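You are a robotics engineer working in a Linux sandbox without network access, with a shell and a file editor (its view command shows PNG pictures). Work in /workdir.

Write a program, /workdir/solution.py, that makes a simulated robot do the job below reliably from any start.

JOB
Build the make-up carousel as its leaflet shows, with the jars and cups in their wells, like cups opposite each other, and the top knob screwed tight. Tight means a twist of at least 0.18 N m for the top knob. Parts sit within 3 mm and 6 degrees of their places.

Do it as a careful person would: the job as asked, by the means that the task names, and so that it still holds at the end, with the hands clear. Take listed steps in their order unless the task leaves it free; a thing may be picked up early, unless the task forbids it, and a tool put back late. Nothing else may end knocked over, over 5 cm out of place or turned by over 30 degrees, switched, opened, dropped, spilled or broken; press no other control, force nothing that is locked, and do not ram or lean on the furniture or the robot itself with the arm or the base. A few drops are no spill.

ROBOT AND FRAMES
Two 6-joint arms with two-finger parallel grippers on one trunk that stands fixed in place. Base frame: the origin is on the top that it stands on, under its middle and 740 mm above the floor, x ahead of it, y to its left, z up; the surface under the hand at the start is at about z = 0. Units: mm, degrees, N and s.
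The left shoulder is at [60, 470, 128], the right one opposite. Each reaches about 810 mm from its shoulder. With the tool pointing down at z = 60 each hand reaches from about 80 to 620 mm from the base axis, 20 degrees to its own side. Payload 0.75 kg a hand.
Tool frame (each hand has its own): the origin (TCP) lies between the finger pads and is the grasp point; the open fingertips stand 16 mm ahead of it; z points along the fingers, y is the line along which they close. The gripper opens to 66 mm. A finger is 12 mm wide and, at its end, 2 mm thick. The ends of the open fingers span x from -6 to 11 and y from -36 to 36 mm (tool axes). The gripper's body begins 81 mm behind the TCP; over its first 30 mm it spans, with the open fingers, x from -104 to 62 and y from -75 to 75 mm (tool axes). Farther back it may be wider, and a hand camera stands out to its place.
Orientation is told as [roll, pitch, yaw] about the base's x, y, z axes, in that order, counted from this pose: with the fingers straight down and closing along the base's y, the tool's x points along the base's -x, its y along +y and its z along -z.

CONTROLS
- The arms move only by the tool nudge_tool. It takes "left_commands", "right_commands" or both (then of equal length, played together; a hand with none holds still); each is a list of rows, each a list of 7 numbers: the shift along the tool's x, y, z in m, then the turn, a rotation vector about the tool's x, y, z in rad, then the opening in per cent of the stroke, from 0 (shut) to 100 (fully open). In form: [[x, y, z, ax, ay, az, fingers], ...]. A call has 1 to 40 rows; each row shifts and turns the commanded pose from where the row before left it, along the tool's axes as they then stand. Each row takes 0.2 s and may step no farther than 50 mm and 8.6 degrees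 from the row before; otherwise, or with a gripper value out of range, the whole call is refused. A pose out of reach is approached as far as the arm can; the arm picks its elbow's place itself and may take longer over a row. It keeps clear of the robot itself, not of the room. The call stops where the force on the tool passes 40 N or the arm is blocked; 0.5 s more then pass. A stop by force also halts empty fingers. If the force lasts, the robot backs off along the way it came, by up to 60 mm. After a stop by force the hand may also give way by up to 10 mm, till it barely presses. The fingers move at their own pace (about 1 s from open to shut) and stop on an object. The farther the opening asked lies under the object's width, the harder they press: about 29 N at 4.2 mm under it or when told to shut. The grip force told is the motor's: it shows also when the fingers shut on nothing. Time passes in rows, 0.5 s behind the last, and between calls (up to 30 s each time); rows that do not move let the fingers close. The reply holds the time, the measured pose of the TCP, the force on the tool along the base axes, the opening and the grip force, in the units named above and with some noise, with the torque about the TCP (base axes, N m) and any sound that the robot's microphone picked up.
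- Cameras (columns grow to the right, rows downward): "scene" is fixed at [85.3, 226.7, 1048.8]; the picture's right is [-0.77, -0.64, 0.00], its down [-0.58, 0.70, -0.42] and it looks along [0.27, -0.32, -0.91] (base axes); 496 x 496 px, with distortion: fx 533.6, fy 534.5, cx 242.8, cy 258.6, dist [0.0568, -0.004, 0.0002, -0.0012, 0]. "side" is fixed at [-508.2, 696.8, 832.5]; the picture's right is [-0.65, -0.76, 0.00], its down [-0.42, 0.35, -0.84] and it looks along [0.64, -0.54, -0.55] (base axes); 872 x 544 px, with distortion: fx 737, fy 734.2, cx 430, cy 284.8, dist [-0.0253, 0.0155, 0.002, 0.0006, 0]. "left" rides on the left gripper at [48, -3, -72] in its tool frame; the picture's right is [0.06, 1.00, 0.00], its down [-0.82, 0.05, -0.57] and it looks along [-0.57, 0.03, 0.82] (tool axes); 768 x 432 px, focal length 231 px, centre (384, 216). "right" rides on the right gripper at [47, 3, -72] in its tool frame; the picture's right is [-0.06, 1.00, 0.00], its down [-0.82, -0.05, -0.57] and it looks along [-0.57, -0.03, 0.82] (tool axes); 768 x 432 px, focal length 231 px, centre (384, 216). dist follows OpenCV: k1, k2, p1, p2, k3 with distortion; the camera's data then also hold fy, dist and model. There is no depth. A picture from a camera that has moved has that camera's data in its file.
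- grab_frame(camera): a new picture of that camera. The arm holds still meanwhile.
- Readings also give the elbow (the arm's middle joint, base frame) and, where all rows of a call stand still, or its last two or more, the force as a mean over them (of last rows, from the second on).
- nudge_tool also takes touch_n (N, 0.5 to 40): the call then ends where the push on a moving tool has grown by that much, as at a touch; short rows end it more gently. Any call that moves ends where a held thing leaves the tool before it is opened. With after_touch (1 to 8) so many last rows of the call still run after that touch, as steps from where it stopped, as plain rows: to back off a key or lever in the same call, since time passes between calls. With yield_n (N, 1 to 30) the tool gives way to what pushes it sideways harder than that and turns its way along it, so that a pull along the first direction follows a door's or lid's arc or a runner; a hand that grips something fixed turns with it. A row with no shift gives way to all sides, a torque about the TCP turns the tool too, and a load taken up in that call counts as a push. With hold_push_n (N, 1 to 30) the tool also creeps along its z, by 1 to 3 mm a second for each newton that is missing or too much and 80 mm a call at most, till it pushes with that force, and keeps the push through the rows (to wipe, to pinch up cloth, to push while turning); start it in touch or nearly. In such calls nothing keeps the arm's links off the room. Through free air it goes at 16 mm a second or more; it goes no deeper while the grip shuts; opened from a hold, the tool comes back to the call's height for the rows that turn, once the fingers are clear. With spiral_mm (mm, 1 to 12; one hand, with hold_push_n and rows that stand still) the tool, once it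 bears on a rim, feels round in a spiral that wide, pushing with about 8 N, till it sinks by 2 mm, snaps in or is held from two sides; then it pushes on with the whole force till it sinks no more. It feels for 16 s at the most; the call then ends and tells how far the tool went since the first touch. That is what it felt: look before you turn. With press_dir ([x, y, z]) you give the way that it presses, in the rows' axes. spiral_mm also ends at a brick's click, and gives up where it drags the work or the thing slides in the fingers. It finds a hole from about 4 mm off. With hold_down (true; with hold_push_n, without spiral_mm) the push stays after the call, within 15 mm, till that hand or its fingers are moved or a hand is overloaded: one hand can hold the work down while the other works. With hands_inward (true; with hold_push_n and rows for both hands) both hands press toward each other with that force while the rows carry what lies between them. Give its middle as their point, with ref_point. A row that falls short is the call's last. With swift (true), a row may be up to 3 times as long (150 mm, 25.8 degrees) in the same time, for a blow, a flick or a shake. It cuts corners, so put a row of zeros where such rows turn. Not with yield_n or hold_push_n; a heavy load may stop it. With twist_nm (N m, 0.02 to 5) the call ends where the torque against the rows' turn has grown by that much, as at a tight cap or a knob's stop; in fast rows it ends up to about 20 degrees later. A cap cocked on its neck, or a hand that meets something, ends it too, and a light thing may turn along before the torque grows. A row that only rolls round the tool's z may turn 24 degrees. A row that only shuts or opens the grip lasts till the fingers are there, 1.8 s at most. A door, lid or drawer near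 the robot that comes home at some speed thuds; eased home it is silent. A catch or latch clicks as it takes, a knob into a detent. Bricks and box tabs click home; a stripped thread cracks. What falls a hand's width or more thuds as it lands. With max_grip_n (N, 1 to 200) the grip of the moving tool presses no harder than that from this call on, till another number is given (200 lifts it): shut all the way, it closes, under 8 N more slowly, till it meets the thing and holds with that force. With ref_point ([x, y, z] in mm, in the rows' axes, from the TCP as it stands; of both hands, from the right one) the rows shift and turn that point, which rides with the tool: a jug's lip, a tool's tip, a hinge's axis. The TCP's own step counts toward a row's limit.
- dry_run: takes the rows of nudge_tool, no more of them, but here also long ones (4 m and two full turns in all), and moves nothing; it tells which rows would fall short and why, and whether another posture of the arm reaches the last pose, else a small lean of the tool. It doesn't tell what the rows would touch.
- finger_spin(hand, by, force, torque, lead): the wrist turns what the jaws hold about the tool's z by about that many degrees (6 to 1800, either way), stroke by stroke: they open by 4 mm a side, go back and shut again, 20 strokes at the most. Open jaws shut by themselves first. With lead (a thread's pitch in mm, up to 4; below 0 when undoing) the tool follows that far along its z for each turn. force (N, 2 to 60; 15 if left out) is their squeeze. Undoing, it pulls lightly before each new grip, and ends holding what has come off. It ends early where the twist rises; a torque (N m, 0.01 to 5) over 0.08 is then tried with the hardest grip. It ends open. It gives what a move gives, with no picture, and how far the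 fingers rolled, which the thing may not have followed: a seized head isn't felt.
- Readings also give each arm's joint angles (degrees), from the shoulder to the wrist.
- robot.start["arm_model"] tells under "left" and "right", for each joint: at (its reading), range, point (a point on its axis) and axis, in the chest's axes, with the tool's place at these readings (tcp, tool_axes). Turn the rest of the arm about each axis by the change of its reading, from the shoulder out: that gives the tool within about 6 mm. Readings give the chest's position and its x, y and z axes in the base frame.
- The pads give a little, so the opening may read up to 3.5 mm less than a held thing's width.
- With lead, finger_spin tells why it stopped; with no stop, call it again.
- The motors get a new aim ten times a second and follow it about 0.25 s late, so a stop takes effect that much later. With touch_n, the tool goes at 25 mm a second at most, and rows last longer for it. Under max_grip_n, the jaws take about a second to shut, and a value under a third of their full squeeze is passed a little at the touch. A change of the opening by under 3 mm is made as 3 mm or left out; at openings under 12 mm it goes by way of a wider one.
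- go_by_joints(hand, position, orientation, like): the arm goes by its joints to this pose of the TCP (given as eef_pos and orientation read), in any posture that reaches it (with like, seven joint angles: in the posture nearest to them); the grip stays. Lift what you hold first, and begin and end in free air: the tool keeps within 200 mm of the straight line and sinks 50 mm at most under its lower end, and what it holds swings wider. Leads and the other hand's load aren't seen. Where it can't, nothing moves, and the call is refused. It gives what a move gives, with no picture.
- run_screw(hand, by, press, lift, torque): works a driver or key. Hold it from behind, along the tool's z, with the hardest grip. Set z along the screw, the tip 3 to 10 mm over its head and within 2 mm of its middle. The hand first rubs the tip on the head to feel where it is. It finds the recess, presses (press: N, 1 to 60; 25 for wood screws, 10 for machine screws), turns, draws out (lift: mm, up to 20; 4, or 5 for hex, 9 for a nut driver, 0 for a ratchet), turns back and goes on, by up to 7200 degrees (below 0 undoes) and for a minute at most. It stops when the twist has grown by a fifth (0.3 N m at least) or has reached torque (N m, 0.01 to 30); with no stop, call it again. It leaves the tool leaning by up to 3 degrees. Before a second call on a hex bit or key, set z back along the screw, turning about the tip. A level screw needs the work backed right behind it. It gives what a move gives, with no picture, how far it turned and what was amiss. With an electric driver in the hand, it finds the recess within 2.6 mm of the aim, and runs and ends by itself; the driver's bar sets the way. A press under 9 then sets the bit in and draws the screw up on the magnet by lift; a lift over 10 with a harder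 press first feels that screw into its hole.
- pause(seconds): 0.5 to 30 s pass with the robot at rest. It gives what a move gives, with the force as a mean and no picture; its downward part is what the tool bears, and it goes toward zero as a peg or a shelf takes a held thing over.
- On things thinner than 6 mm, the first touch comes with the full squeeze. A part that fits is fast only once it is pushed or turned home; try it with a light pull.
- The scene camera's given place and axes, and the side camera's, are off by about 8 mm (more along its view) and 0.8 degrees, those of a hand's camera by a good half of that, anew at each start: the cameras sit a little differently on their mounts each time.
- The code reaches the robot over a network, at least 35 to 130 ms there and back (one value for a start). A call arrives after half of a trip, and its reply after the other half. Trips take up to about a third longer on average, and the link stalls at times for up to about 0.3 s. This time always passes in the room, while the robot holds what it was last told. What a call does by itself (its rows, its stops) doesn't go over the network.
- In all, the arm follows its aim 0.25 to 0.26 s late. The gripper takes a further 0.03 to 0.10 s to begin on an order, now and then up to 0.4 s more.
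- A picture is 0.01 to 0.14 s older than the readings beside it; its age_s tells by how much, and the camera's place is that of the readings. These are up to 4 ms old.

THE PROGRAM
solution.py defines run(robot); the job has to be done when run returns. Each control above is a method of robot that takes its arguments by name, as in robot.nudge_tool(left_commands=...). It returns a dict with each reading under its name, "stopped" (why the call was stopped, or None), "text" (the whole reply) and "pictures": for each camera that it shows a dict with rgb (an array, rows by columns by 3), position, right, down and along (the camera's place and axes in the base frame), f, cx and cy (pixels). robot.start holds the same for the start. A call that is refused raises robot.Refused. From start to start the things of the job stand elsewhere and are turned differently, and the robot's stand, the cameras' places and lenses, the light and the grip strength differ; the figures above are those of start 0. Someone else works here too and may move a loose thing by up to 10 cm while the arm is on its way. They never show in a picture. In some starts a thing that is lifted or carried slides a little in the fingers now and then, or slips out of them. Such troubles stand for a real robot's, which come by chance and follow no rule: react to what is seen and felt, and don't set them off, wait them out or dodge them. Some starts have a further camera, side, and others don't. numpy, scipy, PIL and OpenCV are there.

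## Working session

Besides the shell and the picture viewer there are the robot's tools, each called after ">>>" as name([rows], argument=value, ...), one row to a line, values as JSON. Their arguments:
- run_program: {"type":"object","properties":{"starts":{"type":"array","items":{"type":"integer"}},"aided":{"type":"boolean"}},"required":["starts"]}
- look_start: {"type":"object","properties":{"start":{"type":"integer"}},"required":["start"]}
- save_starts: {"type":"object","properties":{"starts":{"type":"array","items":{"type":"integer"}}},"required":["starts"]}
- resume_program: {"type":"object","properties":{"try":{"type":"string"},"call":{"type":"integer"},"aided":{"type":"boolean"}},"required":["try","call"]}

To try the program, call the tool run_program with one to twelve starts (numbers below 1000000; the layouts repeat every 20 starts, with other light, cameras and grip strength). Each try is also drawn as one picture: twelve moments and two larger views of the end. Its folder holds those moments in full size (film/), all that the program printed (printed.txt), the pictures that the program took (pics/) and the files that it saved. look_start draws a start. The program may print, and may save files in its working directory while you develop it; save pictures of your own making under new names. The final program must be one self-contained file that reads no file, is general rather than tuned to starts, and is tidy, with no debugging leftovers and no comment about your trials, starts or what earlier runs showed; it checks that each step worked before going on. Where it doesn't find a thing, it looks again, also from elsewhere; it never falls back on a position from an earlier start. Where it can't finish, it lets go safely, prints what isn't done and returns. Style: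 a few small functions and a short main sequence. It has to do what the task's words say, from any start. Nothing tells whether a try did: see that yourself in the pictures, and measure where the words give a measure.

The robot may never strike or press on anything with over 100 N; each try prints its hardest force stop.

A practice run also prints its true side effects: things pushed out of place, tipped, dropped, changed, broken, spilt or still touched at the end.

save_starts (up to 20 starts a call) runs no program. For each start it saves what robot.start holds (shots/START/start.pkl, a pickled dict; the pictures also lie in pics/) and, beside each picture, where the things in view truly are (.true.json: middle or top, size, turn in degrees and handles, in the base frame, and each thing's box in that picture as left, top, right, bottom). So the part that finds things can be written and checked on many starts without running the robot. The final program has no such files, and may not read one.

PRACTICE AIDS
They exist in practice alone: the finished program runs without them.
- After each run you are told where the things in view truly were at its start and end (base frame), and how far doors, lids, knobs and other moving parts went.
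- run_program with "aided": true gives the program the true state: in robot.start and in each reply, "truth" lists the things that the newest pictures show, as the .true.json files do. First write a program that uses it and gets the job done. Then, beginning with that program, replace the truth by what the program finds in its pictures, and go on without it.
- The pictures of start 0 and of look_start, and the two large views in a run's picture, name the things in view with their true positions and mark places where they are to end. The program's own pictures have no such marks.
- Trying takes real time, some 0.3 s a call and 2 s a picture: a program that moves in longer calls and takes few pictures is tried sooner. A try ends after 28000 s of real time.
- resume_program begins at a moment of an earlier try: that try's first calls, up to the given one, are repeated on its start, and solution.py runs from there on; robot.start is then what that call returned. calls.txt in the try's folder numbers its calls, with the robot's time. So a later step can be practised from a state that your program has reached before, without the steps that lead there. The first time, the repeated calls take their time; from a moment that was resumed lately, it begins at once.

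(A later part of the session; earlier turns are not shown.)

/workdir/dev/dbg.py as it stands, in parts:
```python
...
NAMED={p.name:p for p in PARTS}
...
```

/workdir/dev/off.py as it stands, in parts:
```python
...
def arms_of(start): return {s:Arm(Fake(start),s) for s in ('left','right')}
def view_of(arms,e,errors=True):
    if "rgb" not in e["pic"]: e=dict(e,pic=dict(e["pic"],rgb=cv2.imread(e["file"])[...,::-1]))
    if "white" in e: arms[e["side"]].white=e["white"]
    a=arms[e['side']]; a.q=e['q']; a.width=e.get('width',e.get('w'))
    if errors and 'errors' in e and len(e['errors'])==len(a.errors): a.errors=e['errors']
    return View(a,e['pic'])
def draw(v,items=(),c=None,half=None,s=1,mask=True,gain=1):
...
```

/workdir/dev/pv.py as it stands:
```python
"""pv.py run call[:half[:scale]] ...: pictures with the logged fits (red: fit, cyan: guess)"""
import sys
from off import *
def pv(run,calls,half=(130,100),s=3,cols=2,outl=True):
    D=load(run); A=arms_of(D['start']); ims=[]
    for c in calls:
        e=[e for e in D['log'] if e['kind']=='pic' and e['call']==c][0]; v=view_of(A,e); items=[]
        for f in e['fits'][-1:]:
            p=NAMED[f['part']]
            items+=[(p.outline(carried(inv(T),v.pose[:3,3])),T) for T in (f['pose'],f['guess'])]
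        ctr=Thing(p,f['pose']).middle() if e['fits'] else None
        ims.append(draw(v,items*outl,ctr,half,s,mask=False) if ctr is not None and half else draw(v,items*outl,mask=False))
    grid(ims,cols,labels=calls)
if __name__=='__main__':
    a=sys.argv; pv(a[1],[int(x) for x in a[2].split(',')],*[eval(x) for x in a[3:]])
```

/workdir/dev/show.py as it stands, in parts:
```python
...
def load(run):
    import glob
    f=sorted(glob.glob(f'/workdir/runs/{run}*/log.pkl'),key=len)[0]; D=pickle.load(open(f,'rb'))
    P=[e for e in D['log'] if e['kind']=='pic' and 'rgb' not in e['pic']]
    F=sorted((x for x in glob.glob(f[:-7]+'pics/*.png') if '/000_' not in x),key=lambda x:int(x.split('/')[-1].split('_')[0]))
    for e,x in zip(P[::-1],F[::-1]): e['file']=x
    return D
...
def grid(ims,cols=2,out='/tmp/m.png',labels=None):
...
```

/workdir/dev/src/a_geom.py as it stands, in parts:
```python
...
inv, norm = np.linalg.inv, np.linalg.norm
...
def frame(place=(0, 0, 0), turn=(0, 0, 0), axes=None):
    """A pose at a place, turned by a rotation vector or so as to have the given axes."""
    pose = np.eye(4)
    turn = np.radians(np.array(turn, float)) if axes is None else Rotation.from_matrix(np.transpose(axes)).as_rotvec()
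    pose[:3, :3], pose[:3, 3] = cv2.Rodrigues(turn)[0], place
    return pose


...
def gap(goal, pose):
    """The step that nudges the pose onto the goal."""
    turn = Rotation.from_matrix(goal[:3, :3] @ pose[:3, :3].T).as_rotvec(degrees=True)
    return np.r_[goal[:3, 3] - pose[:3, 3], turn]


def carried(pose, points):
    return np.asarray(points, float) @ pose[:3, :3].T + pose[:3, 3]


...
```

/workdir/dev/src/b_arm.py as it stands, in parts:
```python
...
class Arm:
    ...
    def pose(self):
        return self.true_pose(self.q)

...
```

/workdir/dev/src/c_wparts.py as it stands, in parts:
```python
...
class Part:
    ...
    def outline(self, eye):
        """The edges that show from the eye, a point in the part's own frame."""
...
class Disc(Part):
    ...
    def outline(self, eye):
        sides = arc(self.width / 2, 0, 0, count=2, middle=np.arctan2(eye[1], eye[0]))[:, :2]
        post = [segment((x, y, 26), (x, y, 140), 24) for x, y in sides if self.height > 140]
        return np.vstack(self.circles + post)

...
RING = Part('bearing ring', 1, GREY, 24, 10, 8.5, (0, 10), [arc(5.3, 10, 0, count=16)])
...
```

View /tmp/m.png

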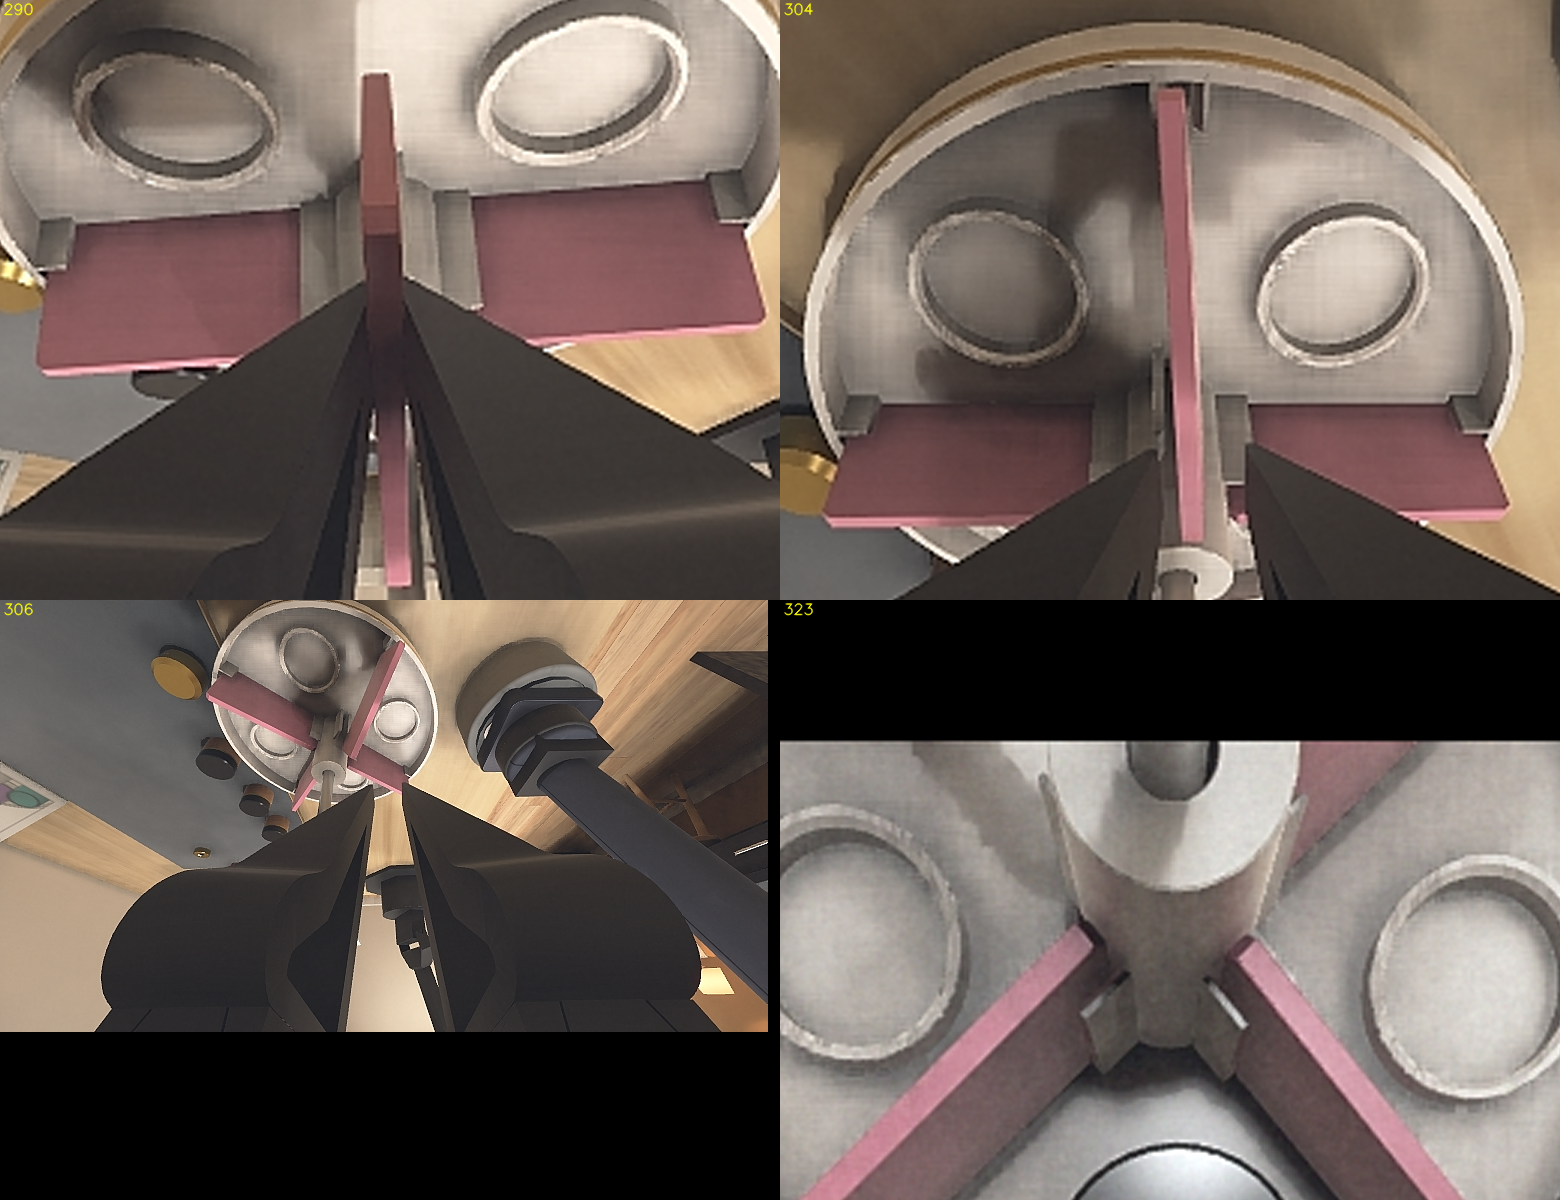

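```bash
cd /workdir/dev; cat > t60.py <<'E'
"""all seat checks of some runs: logged and with a wider search"""
import sys,glob,os
from off import *
rows=[]
for run in sys.argv[2:]:
    D=load(run); A=arms_of(D['start']); P=[e for e in D['log'] if e['kind']=='pic']
    for i,e in enumerate(P):
        for f in e['fits']:
            if f['what']=='seated' and eval(sys.argv[1]):
                es=[x for x in P[i:i+3] if x['tag']==e['tag'] and x['call']<e['call']+7]
                V=[view_of(A,x) for x in es]; part=NAMED[f['part']]; g=f['guess']
                loc=lambda T: gap(inv(g)@T,np.eye(4))
                print(run,e['call'],part.name,len(V),loc(f['pose']),'%.2f'%f['support'],flush=True)
E
python t60.py 'True' $(cd ../runs; ls -d 032*) > /tmp/seats.txt; wc -l /tmp/seats.txt; for p in divider 'bearing ring' 'collar' 'powder jar' 'spacer' 'tall' 'low cup' 'knob' 'large' 'small'; do echo $p; grep "$p" /tmp/seats.txt | awk '{print $NF, $0}' | sort -n | head -5 | cut -d' ' -f2-; done
```

```text
218 /tmp/seats.txt
divider
032_start101 304 divider 2 [-0.6  1.4  2.  -0.2  1.3  0.5] 0.51
032_start111 298 divider 2 [ 1.8  0.1 -1.3 -0.1  1.2 -0.3] 0.73
032_start111 179 divider 2 [ 0.2  0.1  0.2 -0.7  2.7  0.1] 0.81
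032_start111 208 divider 2 [ 2.1 -0.6  1.8 -1.  -4.4  1. ] 0.81
032_start111 251 divider 2 [ 1.2 -0.  -0.6 -0.1  1.9 -0.6] 0.81
bearing ring
032_start104 125 bearing ring 3 [ 1.4  0.8 -1.9  3.9 -4.4 -0. ] 0.80
032_start110 126 bearing ring 3 [ 0.6  0.1 -2.5  3.3 -5.5 -0. ] 0.81
032_start111 124 bearing ring 3 [ 0.1  0.9 -3.3 -0.7 -1.2 -0. ] 0.86
032_start105 128 bearing ring 3 [ 1.1  0.3 -2.2 -0.6 -3.2 -0. ] 0.87
032_start106 126 bearing ring 3 [ 0.3  0.6 -2.2  3.7 -4.3  0. ] 0.87
collar
032_start107 772 collar 2 [ 0.6  1.2 -2.9  4.3 -0.2  0. ] 0.57
032_start104 606 collar 3 [-1.4  0.  -0.3 -3.7  7.1 -0. ] 0.63
032_start106 613 collar 2 [ 0.4  0.5 -2.3  1.8  1.4  0. ] 0.73
032_start101 638 collar 2 [-0.1 -0.7 -1.1 -3.1 -0.3  0. ] 0.77
032_start102 672 collar 2 [ 0.4 -0.2 -1.9  3.2 -1.8  0. ] 0.77
powder jar
032_start105 373 powder jar 2 [ 1.5 -0.2  1.6  0.5 -1.  -0. ] 0.69
032_start109 382 powder jar 2 [-0.4 -0.4  1.7  1.3 -0.9 -0. ] 0.71
032_start105 448 powder jar 2 [-0.4 -0.1 -1.6 -0.2 -0.2 -0. ] 0.75
032_start105 413 powder jar 2 [-0.2 -0.3 -1.6 -0.3  0.  -0. ] 0.76
032_start110 606 powder jar 2 [-0.4 -0.   0.9  0.1 -1.4 -0. ] 0.76
spacer
032_start107 564 spacer sleeve 2 [ 0.1 -0.1  1.9  0.3 -2.1  0. ] 0.69
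032_start108 548 spacer sleeve 2 [-0.2  0.6 -0.4 -0.3 -0.6 -0. ] 0.70
032_start105 474 spacer sleeve 2 [ 0.1 -0.3  0.  -1.9 -0.7  0. ] 0.72
032_start110 719 spacer sleeve 2 [ 0.4 -0.4 -2.2 -0.8  0.   0. ] 0.72
032_start111 458 spacer sleeve 2 [-0.  -0.3  0.1 -1.4  0.2 -0. ] 0.72
tall
032_start105 587 tall cup 2 [-1.9 -0.2  0.6 -0.4  1.3  0. ] 0.80
032_start102 576 tall cup 2 [-1.6 -0.1 -0.3 -0.2  1.5  0. ] 0.84
032_start102 598 tall cup 2 [ 0.1 -0.3 -0.6  0.4 -1.6  0. ] 0.87
032_start101 553 tall cup 2 [ 1.   0.4  0.8  0.  -0.9  0. ] 0.88
032_start106 512 tall cup 2 [ 0.  -0.1 -0.  -0.2  0.5 -0. ] 0.88
low cup
032_start101 605 low cup 2 [ 0.5  1.   0.1 -0.6  1.1 -0. ] 0.80
032_start109 567 low cup 2 [ 0.  -0.5 -1.3  0.3 -0.  -0. ] 0.80
032_start102 644 low cup 2 [-0.8  0.3 -0.7  1.   0.8 -0. ] 0.81
032_start104 551 low cup 2 [-1.3 -0.2 -0.4 -1.1  2.1  0. ] 0.81
032_start105 658 low cup 2 [-1.1 -0.1 -0.3 -0.5  0.8 -0. ] 0.81
knob
032_start102 703 top knob 2 [ 0.5 -0.2 -0.6 -0.   0.4 -0. ] 0.83
032_start111 668 top knob 2 [ 0.2  0.2 -0.5 -0.3 -0.4  0. ] 0.85
032_start104 663 top knob 3 [ 0.4 -0.1 -0.9 -0.1 -0.1 -0. ] 0.90
032_start108 730 top knob 2 [ 0.5 -0.6 -0.1  0.2 -1.   0. ] 0.90
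032_start100 740 top knob 2 [-0.5  0.2 -0.3 -0.6 -0.7  0. ] 0.91
large
032_start110 439 large tier 2 [-0.5 -0.1 -0.  -0.  -0.   0.1] 0.75
032_start111 151 large tier 2 [-0.5 -0.1  0.2 -0.  -0.1 -0.3] 0.76
032_start109 183 large tier 2 [-0.3 -0.1 -0.2 -0.2  0.   0.3] 0.80
032_start105 158 large tier 2 [-0.5 -0.3 -0.5  0.1 -0.   0.1] 0.81
032_start106 155 large tier 2 [-0.5 -0.3 -0.3 -0.  -0.1  0.1] 0.81
small
032_start111 492 small tier 2 [ 0.  -0.4  0.3  0.  -0.1 -0.4] 0.75
032_start109 495 small tier 2 [-0.4 -0.2 -0.5 -0.1  0.   0.5] 0.76
032_start102 553 small tier 2 [-0.1  0.4  0.1  0.   0.4 -0.4] 0.77
032_start105 560 small tier 2 [ 0.   0.2  0.5 -0.  -0.1  0. ] 0.79
032_start110 750 small tier 2 [ 0.2  0.2 -0.2  0.2  0.1  0.4] 0.80
```

```bash
cd /workdir/runs; grep -H '^!!.*\(misplaced\|is not in its place\)' 0[123]*/printed.txt | cut -c1-170; ls -d */ | wc -l; du -sh .; df -h . | tail -1
```

```text
023_start1/printed.txt:!! 354#172 misplaced divider [-0.3 0.5 -3.7 1.5 1.6 -0.4]
023_start1/printed.txt:!! 387#194 misplaced divider [-0.3 0.4 -3.5 1.5 2.0 0.0]
023_start1/printed.txt:!! 421#216 misplaced divider [-0.9 0.9 -5.8 2.6 2.1 -0.5]
023_start1/printed.txt:!! 458#240 misplaced divider [-2.1 -1.3 -3.2 -1.4 2.8 -0.1]
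023_start1/printed.txt:!! 498#265 misplaced divider [-0.7 0.9 -5.4 2.4 2.4 0.0]
023_start1/printed.txt:!! 537#289 misplaced divider [-0.6 0.8 -5.6 2.6 2.4 -0.4]
023_start1/printed.txt:!! 1057#576 misplaced divider [1.2 -1.2 -4.8 -1.1 -0.4 0.1]
023_start1/printed.txt:!! 1094#599 misplaced divider [-0.8 0.9 -5.9 2.1 2.6 -0.1]
023_start1/printed.txt:!! 1134#624 misplaced divider [-0.6 0.7 -4.9 2.6 2.9 -0.4]
023_start1/printed.txt:!! 1176#650 misplaced divider [-0.8 0.9 -5.8 2.0 2.3 -0.3]
023_start1/printed.txt:!! 1214#674 misplaced divider [-2.4 -1.1 -4.8 -0.2 3.7 0.0]
023_start1/printed.txt:!! 1249#697 misplaced divider [1.5 -1.4 -4.1 0.1 0.6 0.0]
026_start15/printed.txt:!! 764#356 misplaced powder jar [3.4 1.0 -3.2 2.7 -6.0 -0.0]
026_start15/printed.txt:!! 863#404 misplaced powder jar [2.8 1.9 -2.1 2.7 -6.9 0.0]
026_start15/printed.txt:!! 948#448 misplaced powder jar [3.1 1.8 -2.0 2.8 -6.2 -0.0]
026_start15/printed.txt:!! 1035#494 misplaced powder jar [3.0 -1.8 -3.1 -4.4 -4.9 0.0]
026_start8/printed.txt:!! 1378#658 misplaced low cup [-1.6 -3.6 -0.6 -8.2 4.0 -0.0]
031_start4/printed.txt:!! 573#258 misplaced large tier [1.5 -3.1 10.1 -0.0 -1.6 1.1]
032_start104/printed.txt:!! 1223#610 misplaced collar [0.7 -1.3 -0.3 -4.4 -6.7 -0.0]
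032_start110/printed.txt:!! 289#130 misplaced bearing ring [-0.1 -0.6 -2.5 -6.1 -2.0 -0.0]
79
4.7G	.
/dev/vda        252G  6.3G   75G   8% /
```

```bash
cd /workdir/dev; python pv.py 032_start110 126,128,130 '(60,50)' 6 2; grep -n 'ring' ../runs/032_start110/printed.txt | head -40; sed -n 20,75p ../runs/032_start110/printed.txt | cut -c1-220
```

```text
18: plan bearing ring -2.37 0 cpu 1.21
19: pick bearing ring left [125.0 240.9 0.0] tilt 0.00 lean 12.00 yaw 179.95 t 230.60
33:!! 289#130 misplaced bearing ring [-0.1 -0.6 -2.5 -6.1 -2.0 -0.0]
34: plan bearing ring None None cpu 0.09
35:!! 289#130 rearrange bearing ring [160.8 8.6 11.5] 6.38
36: pick bearing ring left [160.8 8.6 11.5] tilt 6.38 lean 45.00 yaw -8.58 t 289.00
47: plan bearing ring -1.52 0 cpu 1.08
48: pick bearing ring left [314.9 48.3 6.5] tilt 0.00 lean 0.00 yaw -60.00 t 331.30
50:!! 339#153 pick bearing ring: the bearing ring is no longer there
51:Trouble: the bearing ring is no longer there.
53: plan bearing ring -1.62 0 cpu 1.14
54: pick bearing ring left [315.0 48.6 8.0] tilt 0.00 lean 0.00 yaw -79.99 t 393.80
56:!! 417#200 pick bearing ring: the bearing ring is no longer there
57:Trouble: the bearing ring is no longer there.
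59: plan bearing ring -1.67 0 cpu 1.12
60: pick bearing ring left [315.1 48.3 8.0] tilt 0.00 lean 0.00 yaw -20.00 t 475.10
64:!! 506#250 pick bearing ring: the bearing ring is no longer there
65:Trouble: the bearing ring is no longer there.
67: plan bearing ring -1.77 0 cpu 1.15
68: pick bearing ring left [314.9 48.5 8.0] tilt 0.00 lean 0.00 yaw -0.01 t 564.90
72:!! 595#300 pick bearing ring: the bearing ring is no longer there
73:Trouble: the bearing ring is no longer there.
75: plan bearing ring -1.80 0 cpu 1.08
76: pick bearing ring left [315.7 48.6 8.0] tilt 0.00 lean 0.00 yaw -120.01 t 653.80
78:!! 679#347 pick bearing ring: the bearing ring is no longer there
79:Trouble: the bearing ring is no longer there.
81: plan bearing ring -1.89 0 cpu 1.11
82: pick bearing ring left [315.6 49.0 8.0] tilt 0.00 lean 0.00 yaw 20.00 t 739.70
461:289#130 misplaced bearing ring [-0.1 -0.6 -2.5 -6.1 -2.0 -0.0]
462:289#130 rearrange bearing ring [160.8 8.6 11.5] 6.38
463:339#153 pick bearing ring: the bearing ring is no longer there
464:417#200 pick bearing ring: the bearing ring is no longer there
465:506#250 pick bearing ring: the bearing ring is no longer there
466:595#300 pick bearing ring: the bearing ring is no longer there
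467:679#347 pick bearing ring: the bearing ring is no longer there
   sight #106 [-0.4 -1.5 -0.7 -0.0 -0.2 0.0] 0.67 1.00
   settle 2 [-0.3 -0.2 -0.1]
   sight #110 [-0.2 -0.3 -0.2 -0.0 -0.2 -0.0] 0.69 1.00
   move [0.3 0.1 0.3] [0.2 0.5 -0.1]
   grip 46.90 32.60
 insert [159.7 9.1 14.0] yaw -83.12
   held 46.9 #117 [0.3 -0.4 -0.3 -0.2 -0.4 0.0] 0.79 0.83
   base #117 [1.1 0.4 0.1 0.0 0.1 0.1] 0.84 0.56
   settle 4 [-0.1 -0.1 1.0]
   move [0.1 -0.2 2.2] [0.3 -1.5 -0.6]
   move [0.1 -0.9 0.9] [0.0 -1.0 -0.1]
   base #126 [0.1 -0.2 0.1 0.0 0.1 -0.0] 0.90 0.75
   seated #126 [-0.1 -0.6 -2.5 -6.1 -2.0 -0.0] 0.81 1.00
!! 289#130 misplaced bearing ring [-0.1 -0.6 -2.5 -6.1 -2.0 -0.0]
 plan bearing ring None None cpu 0.09
!! 289#130 rearrange bearing ring [160.8 8.6 11.5] 6.38
 pick bearing ring left [160.8 8.6 11.5] tilt 6.38 lean 45.00 yaw -8.58 t 289.00
   sight #134 [-1.2 0.9 0.6 0.8 2.9 -0.3] 0.83 1.00
   settle 1 [-0.9 0.4 -0.9]
   sight #137 [0.3 -0.0 0.5 3.0 2.0 -0.2] 0.80 1.00
   move [-0.9 -0.4 2.1] [1.0 -2.7 -0.9]
   grip 46.60 32.90
 set down [315.0 48.0 8.0]
   held 46.6 #144 [-0.3 0.1 -0.1 0.8 -0.3 0.0] 0.53 0.80
   move [-0.7 -0.4 1.3] [-0.5 1.3 -0.8]
   move [-0.4 -0.1 1.0] [-2.1 1.6 -1.0]
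   sight #149 [0.3 0.4 -1.5 0.0 -0.0 -0.0] 0.78 1.00
 plan bearing ring -1.52 0 cpu 1.08
 pick bearing ring left [314.9 48.3 6.5] tilt 0.00 lean 0.00 yaw -60.00 t 331.30
   sight #153 [1.0 -0.7 -0.1 0.0 0.0 -0.0] 0.44 1.00
!! 339#153 pick bearing ring: the bearing ring is no longer there
Trouble: the bearing ring is no longer there.
survey 14 pictures [241.5 -403.5] [520.5 433.5] lar(420,239,8) sma(430,-203,8) div(363,-334,11) div(452,-334,11) div(408,-334,11) div(497,-335,11) rin(314,48,8) tal(270,-239,8) tal(168,-303,0) low(288,-338,8) low(287,-18
 plan bearing ring -1.62 0 cpu 1.14
 pick bearing ring left [315.0 48.6 8.0] tilt 0.00 lean 0.00 yaw -79.99 t 393.80
   sight #200 [0.9 -1.0 -0.6 0.0 0.1 -0.0] 0.42 1.00
!! 417#200 pick bearing ring: the bearing ring is no longer there
Trouble: the bearing ring is no longer there.
survey 14 pictures [241.5 -403.5] [520.5 433.5] lar(420,238,8) sma(430,-203,8) div(452,-334,11) div(362,-334,11) div(407,-333,11) div(498,-334,11) rin(315,48,8) tal(270,-239,8) tal(169,-302,0) low(287,-183,8) low(288,-33
 plan bearing ring -1.67 0 cpu 1.12
 pick bearing ring left [315.1 48.3 8.0] tilt 0.00 lean 0.00 yaw -20.00 t 475.10
   sight #247 [0.6 -0.3 -1.4 0.0 0.1 0.0] 0.55 1.00
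   settle 1 [-0.0 -0.9 0.6]
   sight #250 [-0.1 -0.1 0.8 0.0 -0.0 0.0] 0.43 1.00
!! 506#250 pick bearing ring: the bearing ring is no longer there
Trouble: the bearing ring is no longer there.
survey 14 pictures [241.5 -403.5] [520.5 433.5] lar(420,238,8) sma(430,-204,8) div(452,-334,11) div(497,-333,11) div(408,-334,11) div(362,-334,11) rin(314,48,8) tal(270,-239,8) tal(169,-301,0) low(287,-183,8) low(289,-34
 plan bearing ring -1.77 0 cpu 1.15
 pick bearing ring left [314.9 48.5 8.0] tilt 0.00 lean 0.00 yaw -0.01 t 564.90
   sight #297 [0.6 -0.5 -0.2 0.0 0.0 0.0] 0.53 1.00
   settle 1 [0.5 -0.0 -0.3]
   sight #300 [0.2 0.1 -1.0 0.1 0.0 0.0] 0.50 1.00
!! 595#300 pick bearing ring: the bearing ring is no longer there
Trouble: the bearing ring is no longer there.
survey 14 pictures [241.5 -403.5] [520.5 433.5] lar(420,239,8) sma(430,-203,8) div(408,-334,11) div(362,-334,11) div(453,-334,11) div(498,-334,11) rin(315,48,8) tal(270,-239,8) tal(168,-301,0) low(287,-183,8) low(288,-33
 plan bearing ring -1.80 0 cpu 1.08
```

```bash
cd /workdir/dev; python - <<'E'
from off import *
D=load('032_start110'); A=arms_of(D['start']); ims=[]
for c,ctr in ((126,(160,9,19)),(128,(160,9,19)),(153,(315,48,13)),(250,(315,48,13))):
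    e=[e for e in D['log'] if e['kind']=='pic' and e['call']==c][0]; v=view_of(A,e)
    T=frame((160,9,14)) if c<140 else e['fits'][-1]['pose']
    if c<140: T=[e for e in D['log'] if e['kind']=='pic' and e['call']==126][0]['fits'][-1]['guess']
    ims.append(draw(v,[],ctr,(60,50),6,mask=False)); ims.append(draw(v,[(RING.outline(carried(inv(T),v.pose[:3,3])),T)],ctr,(60,50),6,mask=False))
grid(ims,2)
E
```

```text
(no output)
```

View /tmp/m.png

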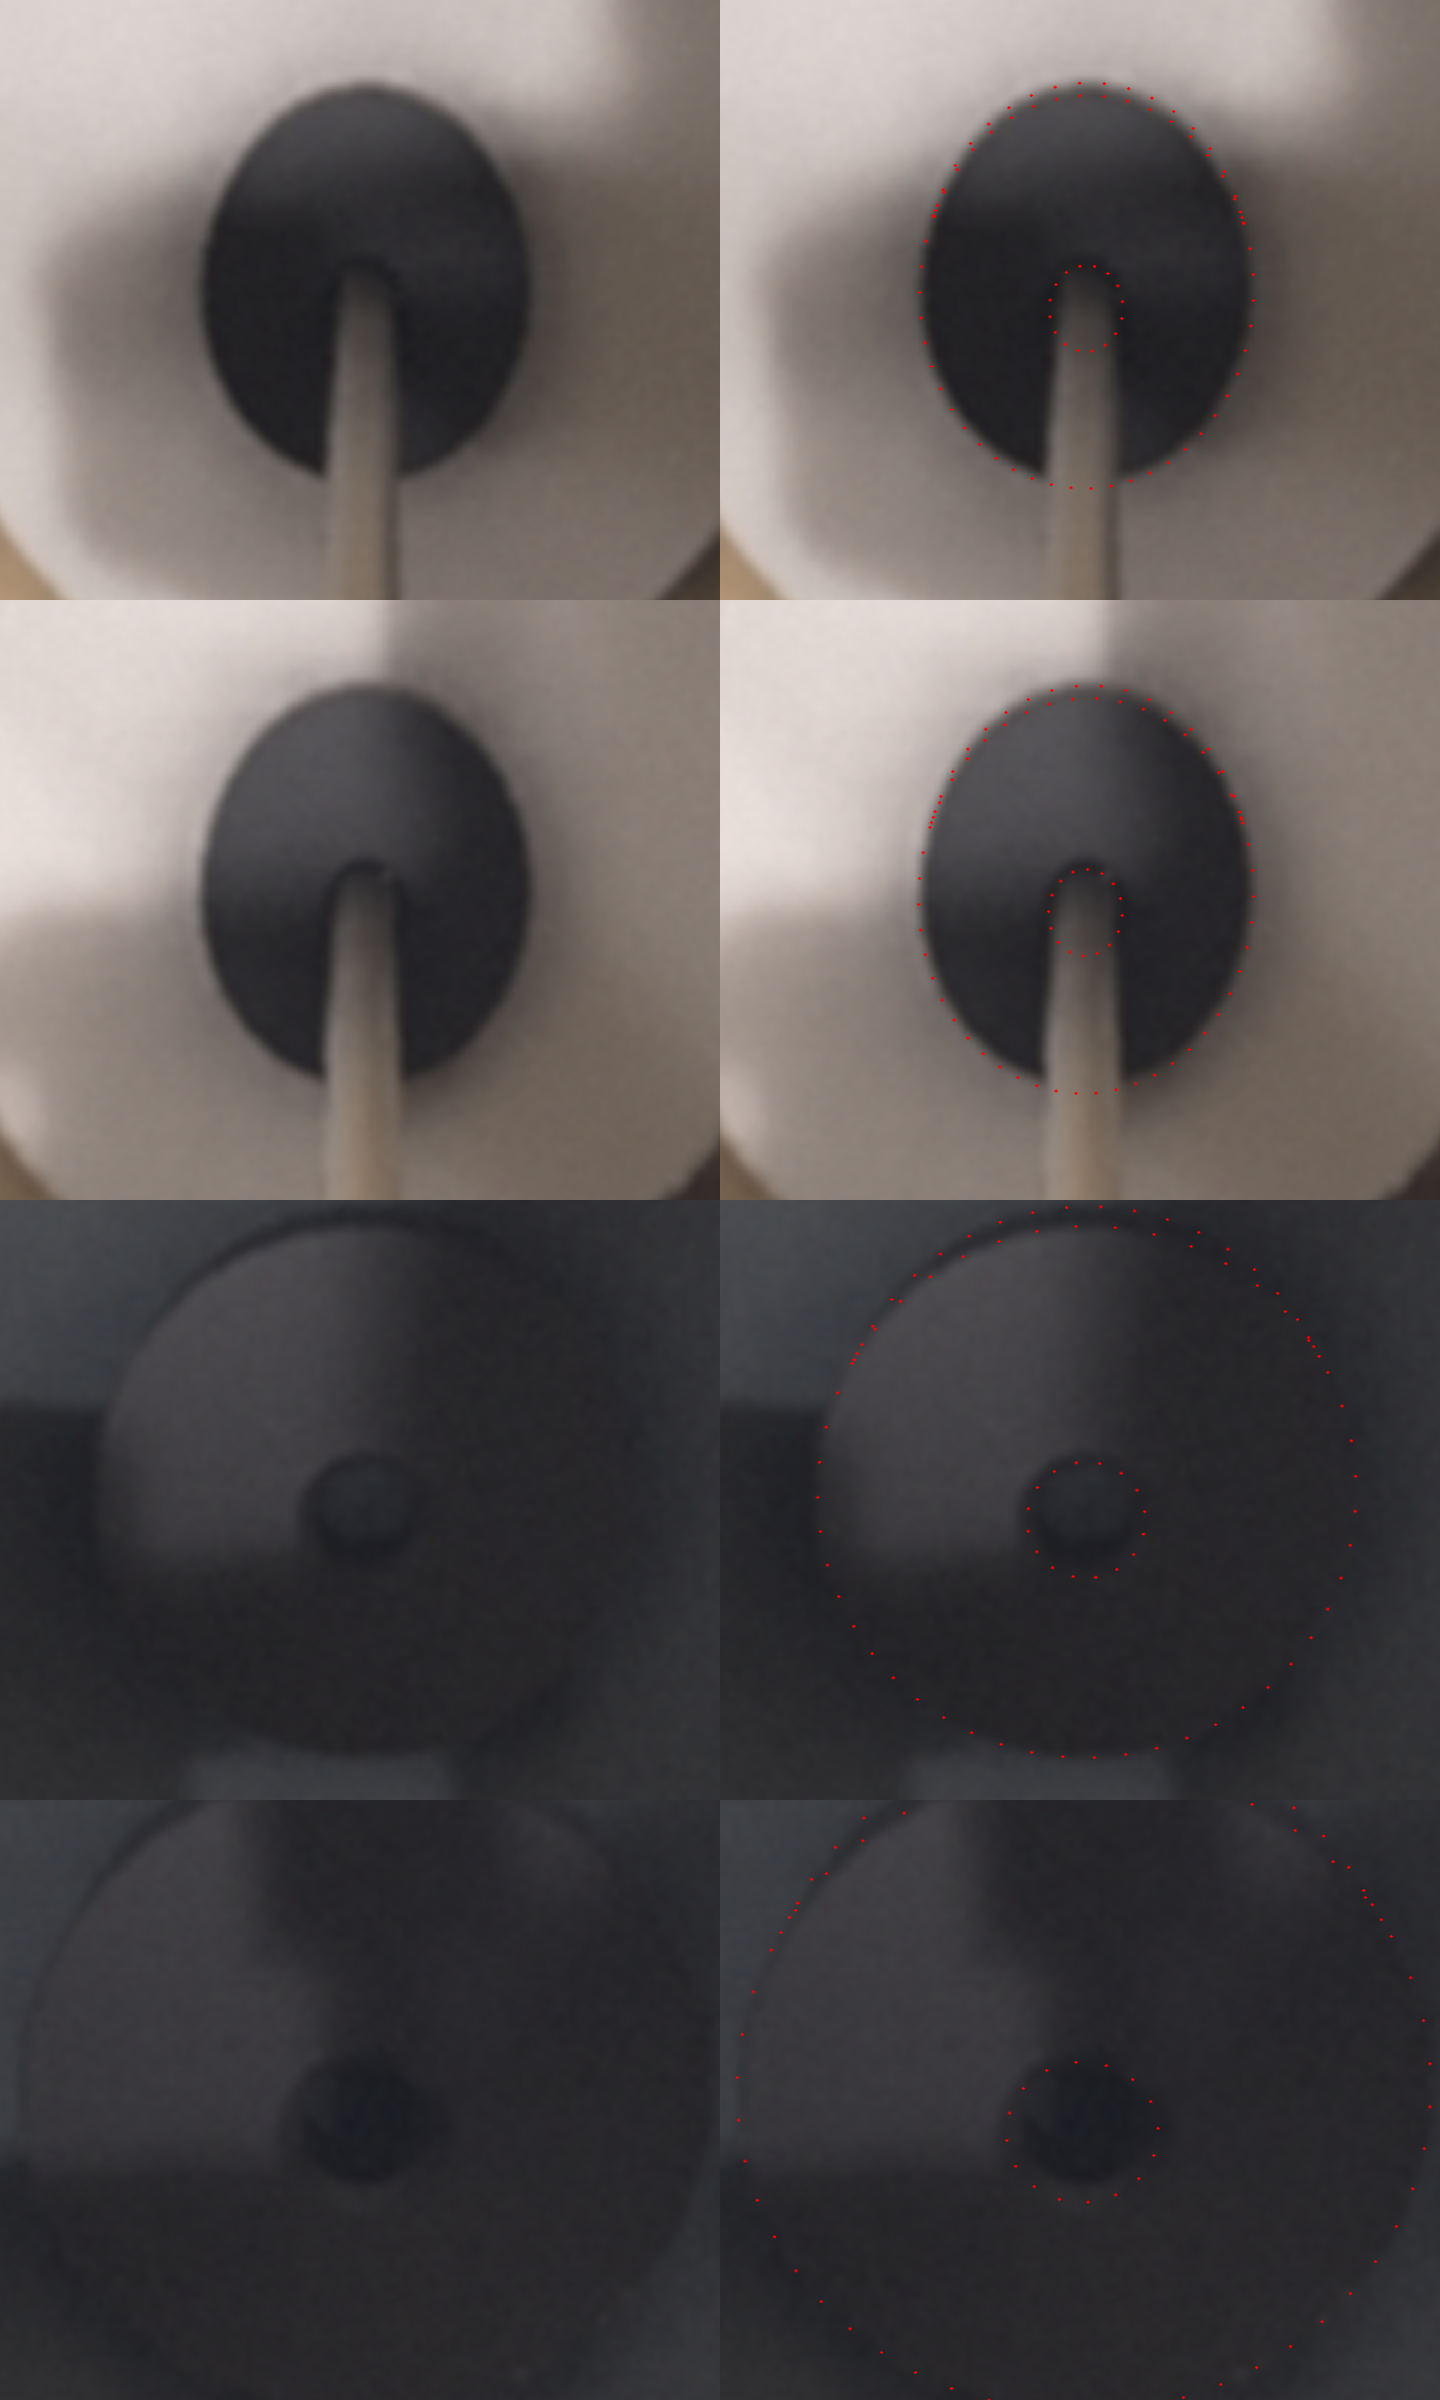

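```bash
cd /workdir/dev; cat > t61.py <<'E'
import sys,collections
from off import *
R=collections.defaultdict(list)
for run in sys.argv[1:]:
    try: D=load(run)
    except Exception as ex: continue
    for e in D['log']:
        if e['kind']=='pic':
            for f in e.get('fits',[]):
                R[f['what'].split()[0],f['part']].append((round(f['support'],2),round(f['seen'],2),run[1:3]+'_'+run[9:],e['call']))
for k in sorted(R):
    r=sorted(R[k]); print(k,len(r),'median',r[len(r)//2][0],' '.join('%.2f(%s#%d)'%(a,c,d) for a,b,c,d in r[:9] if a<.62))
E
python t61.py $(cd ../runs; ls -d 02[5-9]* 03*)
```

```text
('base', 'foot') 138 median 0.88 0.00(25_1#162) 0.00(25_2#169) 0.00(25_9#163) 0.00(26_10#167) 0.00(26_11#206) 0.00(26_12#168) 0.00(26_15#161) 0.00(26_17#168) 0.00(26_19#157)
('base', 'large tier') 889 median 0.81 0.00(25_1#656) 0.00(25_2#779) 0.00(25_2#849) 0.00(25_9#583) 0.00(26_10#537) 0.00(26_10#573) 0.00(26_11#604) 0.00(26_12#698) 0.00(26_15#612)
('base', 'small tier') 353 median 0.75 0.00(25_9#740) 0.22(32_104#991) 0.22(32_104#1203) 0.22(32_104#1089) 0.23(32_104#978) 0.24(32_104#1159) 0.24(32_104#1035) 0.24(32_104#1146) 0.25(32_104#1102)
('held', 'bearing ring') 36 median 0.86 0.53(32_110#144)
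('held', 'collar') 25 median 0.88 
('held', 'divider') 180 median 0.96 0.48(26_22#231) 0.57(26_22#238) 0.57(26_19#186) 0.58(26_22#215)
('held', 'foot') 82 median 0.96 0.26(31_4#196)
('held', 'large tier') 32 median 0.79 
('held', 'low cup') 56 median 0.87 0.56(26_19#638) 0.60(30_10#148) 0.61(26_12#831)
('held', 'powder jar') 132 median 0.92 0.39(26_12#428) 0.39(26_12#433)
('held', 'small tier') 82 median 0.82 
('held', 'spacer sleeve') 25 median 0.93 
('held', 'tall cup') 60 median 0.87 
('held', 'top knob') 37 median 0.9 0.54(30_10#186)
('seated', 'bearing ring') 33 median 0.89 
('seated', 'collar') 25 median 0.77 0.57(32_107#772)
('seated', 'divider') 116 median 0.9 0.51(32_101#304)
('seated', 'large tier') 32 median 0.82 
('seated', 'low cup') 48 median 0.84 0.54(26_12#863)
('seated', 'powder jar') 109 median 0.86 
('seated', 'small tier') 24 median 0.83 0.61(26_15#620)
('seated', 'spacer sleeve') 25 median 0.73 0.59(31_17#654) 0.61(26_27#525)
('seated', 'tall cup') 48 median 0.89 
('seated', 'top knob') 23 median 0.91 
('sight', 'bearing ring') 81 median 0.78 0.08(28_14#415) 0.16(26_33#127) 0.40(32_110#347) 0.42(32_110#200) 0.43(32_110#250) 0.44(32_110#153) 0.50(32_110#300) 0.53(32_110#297) 0.55(32_110#247)
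('sight', 'collar') 50 median 0.91 
('sight', 'divider') 294 median 0.92 0.39(26_4#474) 0.42(26_4#603) 0.43(25_2#496) 0.43(26_4#517) 0.48(26_4#560) 0.53(26_17#425)
('sight', 'foot') 279 median 0.95 0.11(26_27#105) 0.11(26_11#106) 0.36(28_4#541) 0.38(28_17#589) 0.39(28_4#307) 0.39(28_17#469) 0.42(28_17#911) 0.46(28_4#184) 0.47(28_4#354)
('sight', 'large tier') 68 median 0.87 
('sight', 'low cup') 123 median 0.92 0.57(30_8#155) 0.60(26_12#836) 0.60(30_10#153)
('sight', 'powder jar') 277 median 0.84 0.13(32_102#428) 0.17(32_107#379) 0.21(32_108#456) 0.55(26_22#596)
('sight', 'small tier') 234 median 0.89 
('sight', 'spacer sleeve') 56 median 0.99 
('sight', 'tall cup') 128 median 0.9 0.56(30_8#114) 0.56(30_10#113)
('sight', 'top knob') 431 median 0.9 0.27(25_9#731) 0.29(32_104#1315) 0.41(32_104#1267) 0.54(31_17#914) 0.55(30_10#191) 0.57(30_8#165)
```

```bash
cd /workdir/dev; python - <<'E'
from off import *
ims=[]
for run,c in (('032_start102',428),('032_start107',379),('032_start108',456),('032_start104',1267)):
    D=load(run); A=arms_of(D['start'])
    e=[e for e in D['log'] if e['kind']=='pic' and e['call']==c][0]; v=view_of(A,e); f=e['fits'][-1]; p=NAMED[f['part']]
    ims.append(draw(v,[(p.outline(carried(inv(T),v.pose[:3,3])),T) for T in (f['pose'],f['guess'])],mask=False))
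grid(ims,2)
E
for s in 102 107 108; do grep '^!!' ../runs/032_start$s/printed.txt | cut -c1-150; echo; done; grep '^!!\|stroke' ../runs/032_start104/printed.txt | cut -c1-150
```

```text
!! 417#199 held divider [0.9 2.9 0.2 2.8 -1.1 0.4] 0.95
!! 770#373 rearrange powder jar [230.0 389.2 16.2] 91.17
!! 815#392 rearrange powder jar [359.4 55.6 24.8] 91.11
!! 902#428 pick powder jar: the powder jar is no longer there
!! 1232#614 held low cup [0.3 -0.1 -1.0 -5.1 -2.0 -0.0] 0.67

!! 227#97 held foot [-2.6 -1.0 -0.2 -0.5 1.6 -0.0] 0.92
!! 396#174 held divider [-0.6 -0.0 -3.4 -0.1 -0.9 -0.1] 0.90
!! 555#248 held divider [-0.7 -0.0 -3.3 -0.1 -0.8 -0.3] 0.96
!! 836#379 pick powder jar: the powder jar is no longer there
!! 1075#499 heard insert spacer sleeve heard: thud
!! 1076#500 insert spacer sleeve: the left arm was stopped: stopped in row 22 (left hand): the held thing left the tool; the commanded pose is n
!! 1320#626 rearrange tall cup [227.4 -338.6 16.8] 90.99
!! 1370#645 rearrange tall cup [372.9 -45.2 25.7] 89.91

!! 440#204 held divider [0.1 -0.3 -4.5 0.4 0.0 0.2] 1.00
!! 976#456 pick powder jar: the powder jar is no longer there
!! 1075#514 held powder jar [-0.6 0.1 -4.6 0.5 -0.1 -0.0] 0.94

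!! 384#177 held divider [0.4 -0.3 -4.1 0.5 0.5 -0.1] 0.93
!! 646#303 held divider [-0.5 -0.1 -7.2 0.1 -0.5 -0.4] 0.89
!! 1223#610 misplaced collar [0.7 -1.3 -0.3 -4.4 -6.7 -0.0]
 stroke 0.92 179.07 ft 0.09
 stroke 0.68 178.30 ft 0.07
 stroke 0.64 177.53 ft 0.08
 stroke 0.75 176.90 ft 0.06
 stroke 0.71 176.79 ft 0.06
 stroke 0.79 176.01 ft 0.07
 stroke 0.67 175.33 ft 0.07
 stroke 0.69 174.88 ft 0.08
 stroke 0.67 174.24 ft 0.09
 stroke 0.70 173.61 ft 0.09
 stroke 0.66 172.96 ft 0.10
 stroke 0.74 172.58 ft 0.07
 stroke 2.35 172.08 ft 0.38
!! 1819#934 stroke: the top knob is not tight
 stroke 2.61 172.10 ft 0.35
!! 1903#991 stroke: the top knob is not tight
 stroke 3.02 171.87 ft 0.43
!! 1986#1045 stroke: the top knob is not tight
 stroke 2.39 171.95 ft 0.34
!! 2072#1102 stroke: the top knob is not tight
 stroke 2.20 171.82 ft 0.33
!! 2156#1159 stroke: the top knob is not tight
!! 2245#1221 stroke: the right arm was stopped: stopped in row 3 (right hand): the held thing left the tool; the commanded pose is 
!! 2312#1267 survey: the top knob is not on the post
!! 2382#1315 survey: the top knob is not on the post
1819#934 stroke: the top knob is not tight
1903#991 stroke: the top knob is not tight
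1986#1045 stroke: the top knob is not tight
2072#1102 stroke: the top knob is not tight
2156#1159 stroke: the top knob is not tight
2245#1221 stroke: the right arm was stopped: stopped in row 3 (right hand): the held thing left the tool; the commanded pose is 
```

View /tmp/m.png

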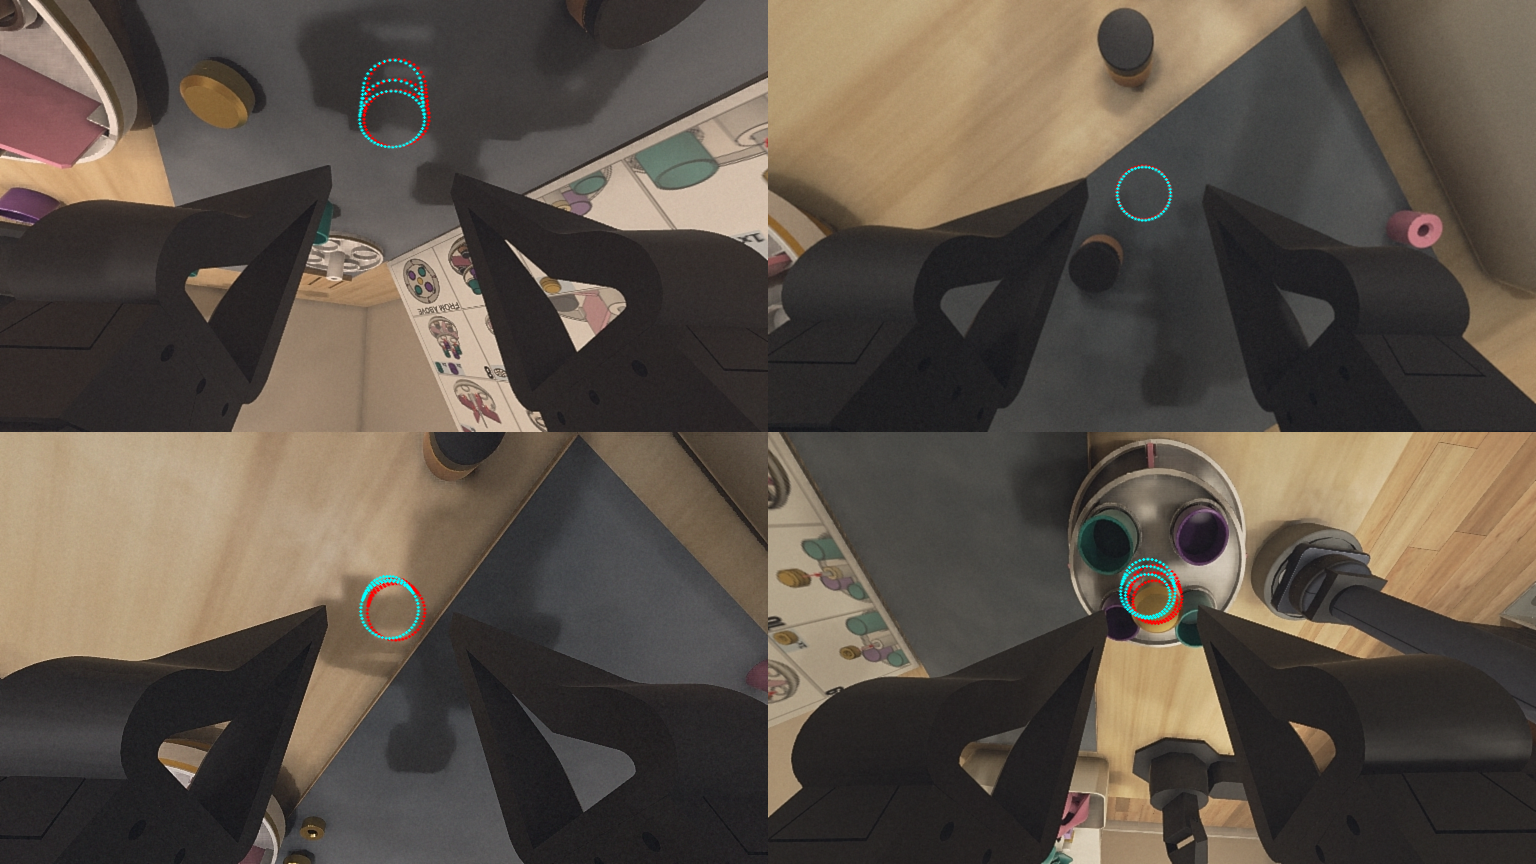

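```bash
cd /workdir/dev; grep -n 'STEP 19' ../runs/032_start104/printed.txt; awk '/STEP 19/{f=1} f' ../runs/032_start104/printed.txt | cut -c1-160 | grep -v settle | sed -n '1,6p;34,90p'; python - <<'E'
from off import *
D=load('032_start104'); A=arms_of(D['start']); ims=[]
P=[e for e in D['log'] if e['kind']=='pic' and e['call']>660 and any(f['what']=='base' for f in e['fits'])]
print([e['call'] for e in P])
for e in P[1:5]:
    v=view_of(A,e); f=[f for f in e['fits'] if f['what']=='base'][0]; p=NAMED[f['part']]
    ims.append(draw(v,[(p.outline(carried(inv(T),v.pose[:3,3])),T) for T in (f['guess'],)],f['guess'][:3,3],(130,110),3,mask=True))
grid(ims,2,labels=[e['call'] for e in P[1:5]])
E
```

```text
349:STEP 19 call 665 t 1327.70
STEP 19 call 665 t 1327.70
   base #669 [0.5 0.8 -0.2 -0.1 -0.0 1.0] 0.93 0.30
   sight #670 [-0.2 0.6 -0.9 0.0 -0.0 -0.0] 0.83 1.00
   grip 29.00 29.40
 stroke 0.92 179.07 ft 0.09
   sight #699 [-0.0 -1.2 -0.8 0.1 0.1 0.0] 0.95 1.00
   grip 29.00 29.00
 stroke 0.66 172.96 ft 0.10
   sight #894 [0.4 -0.8 -0.4 0.0 0.0 -0.0] 0.88 1.00
   grip 28.00 28.80
 stroke 0.74 172.58 ft 0.07
   sight #915 [0.2 -0.7 -0.5 0.0 0.1 0.0] 0.95 1.00
   grip 29.00 29.50
 stroke 2.35 172.08 ft 0.38
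   base #934 [2.1 -5.8 0.0 0.0 0.0 -2.6] 0.31 0.40
!! 1819#934 stroke: the top knob is not tight
Trouble: the top knob is not tight.
survey 14 pictures [241.5 -403.5] [520.5 433.5]
   base #978 [1.1 -0.6 0.0 -0.0 0.0 3.8] 0.23 0.33
   sight #979 [0.1 0.5 0.0 -0.1 -0.0 0.0] 0.88 1.00
   grip 29.00 29.00
 stroke 2.61 172.10 ft 0.35
   base #991 [2.1 -1.8 0.1 0.0 -0.0 -0.4] 0.22 0.31
!! 1903#991 stroke: the top knob is not tight
Trouble: the top knob is not tight.
survey 14 pictures [241.5 -403.5] [520.5 433.5]
   base #1035 [-1.2 -5.7 -0.3 0.0 0.0 -3.0] 0.24 0.39
   sight #1036 [1.5 -0.2 -0.2 -0.1 -0.1 -0.0] 0.89 1.00
   grip 29.00 29.10
 stroke 3.02 171.87 ft 0.43
   base #1045 [1.2 -2.0 -0.0 -0.0 0.0 -1.2] 0.25 0.31
!! 1986#1045 stroke: the top knob is not tight
Trouble: the top knob is not tight.
survey 14 pictures [241.5 -403.5] [520.5 433.5]
   base #1089 [1.7 -2.2 0.2 0.0 -0.0 -0.2] 0.22 0.34
   sight #1090 [-0.2 -0.2 0.1 -0.1 -0.0 0.0] 0.90 1.00
   grip 28.70 29.10
 stroke 2.39 171.95 ft 0.34
   base #1102 [0.7 -1.2 -0.1 0.0 0.0 -0.8] 0.25 0.29
!! 2072#1102 stroke: the top knob is not tight
Trouble: the top knob is not tight.
survey 14 pictures [241.5 -403.5] [520.5 433.5]
   base #1146 [5.6 -2.5 -0.3 -0.0 0.0 -2.2] 0.24 0.40
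   sight #1147 [0.3 -0.2 -0.1 -0.0 -0.1 0.0] 0.92 1.00
   grip 28.70 29.30
 stroke 2.20 171.82 ft 0.33
   base #1159 [0.9 -4.2 0.0 0.0 -0.0 -1.0] 0.24 0.35
!! 2156#1159 stroke: the top knob is not tight
Trouble: the top knob is not tight.
survey 14 pictures [241.5 -403.5] [520.5 433.5]
   base #1203 [1.6 -0.2 -0.0 -0.0 0.0 0.8] 0.22 0.32
   sight #1204 [-0.4 0.1 0.1 -0.1 -0.0 0.0] 0.88 1.00
   grip 28.30 28.90
!! 2245#1221 stroke: the right arm was stopped: stopped in row 3 (right hand): the held thing left the tool; the commanded pose is 
Trouble: the right arm was stopped: stopped in row 3 (right hand): the held thing left the tool; the commanded pose is now the measured one.
survey 14 pictures [241.5 -403.5] [520.5 433.5]
   base #1266 [3.3 -0.8 -0.3 -0.1 0.0 -3.4] 0.73 0.35
   sight #1267 [-4.2 2.9 0.1 -0.0 0.0 0.0] 0.41 1.00
!! 2312#1267 survey: the top knob is not on the post
Trouble: the top knob is not on the post.
survey 14 pictures [241.5 -403.5] [520.5 433.5]
   base #1314 [-0.2 -1.2 -0.2 -0.0 0.0 -4.5] 0.66 0.32
   sight #1315 [-0.8 4.5 -0.0 -0.0 -0.0 -0.0] 0.29 1.00
[663, 669, 934, 978, 991, 1035, 1045, 1089, 1102, 1146, 1159, 1203, 1266, 1314]
```

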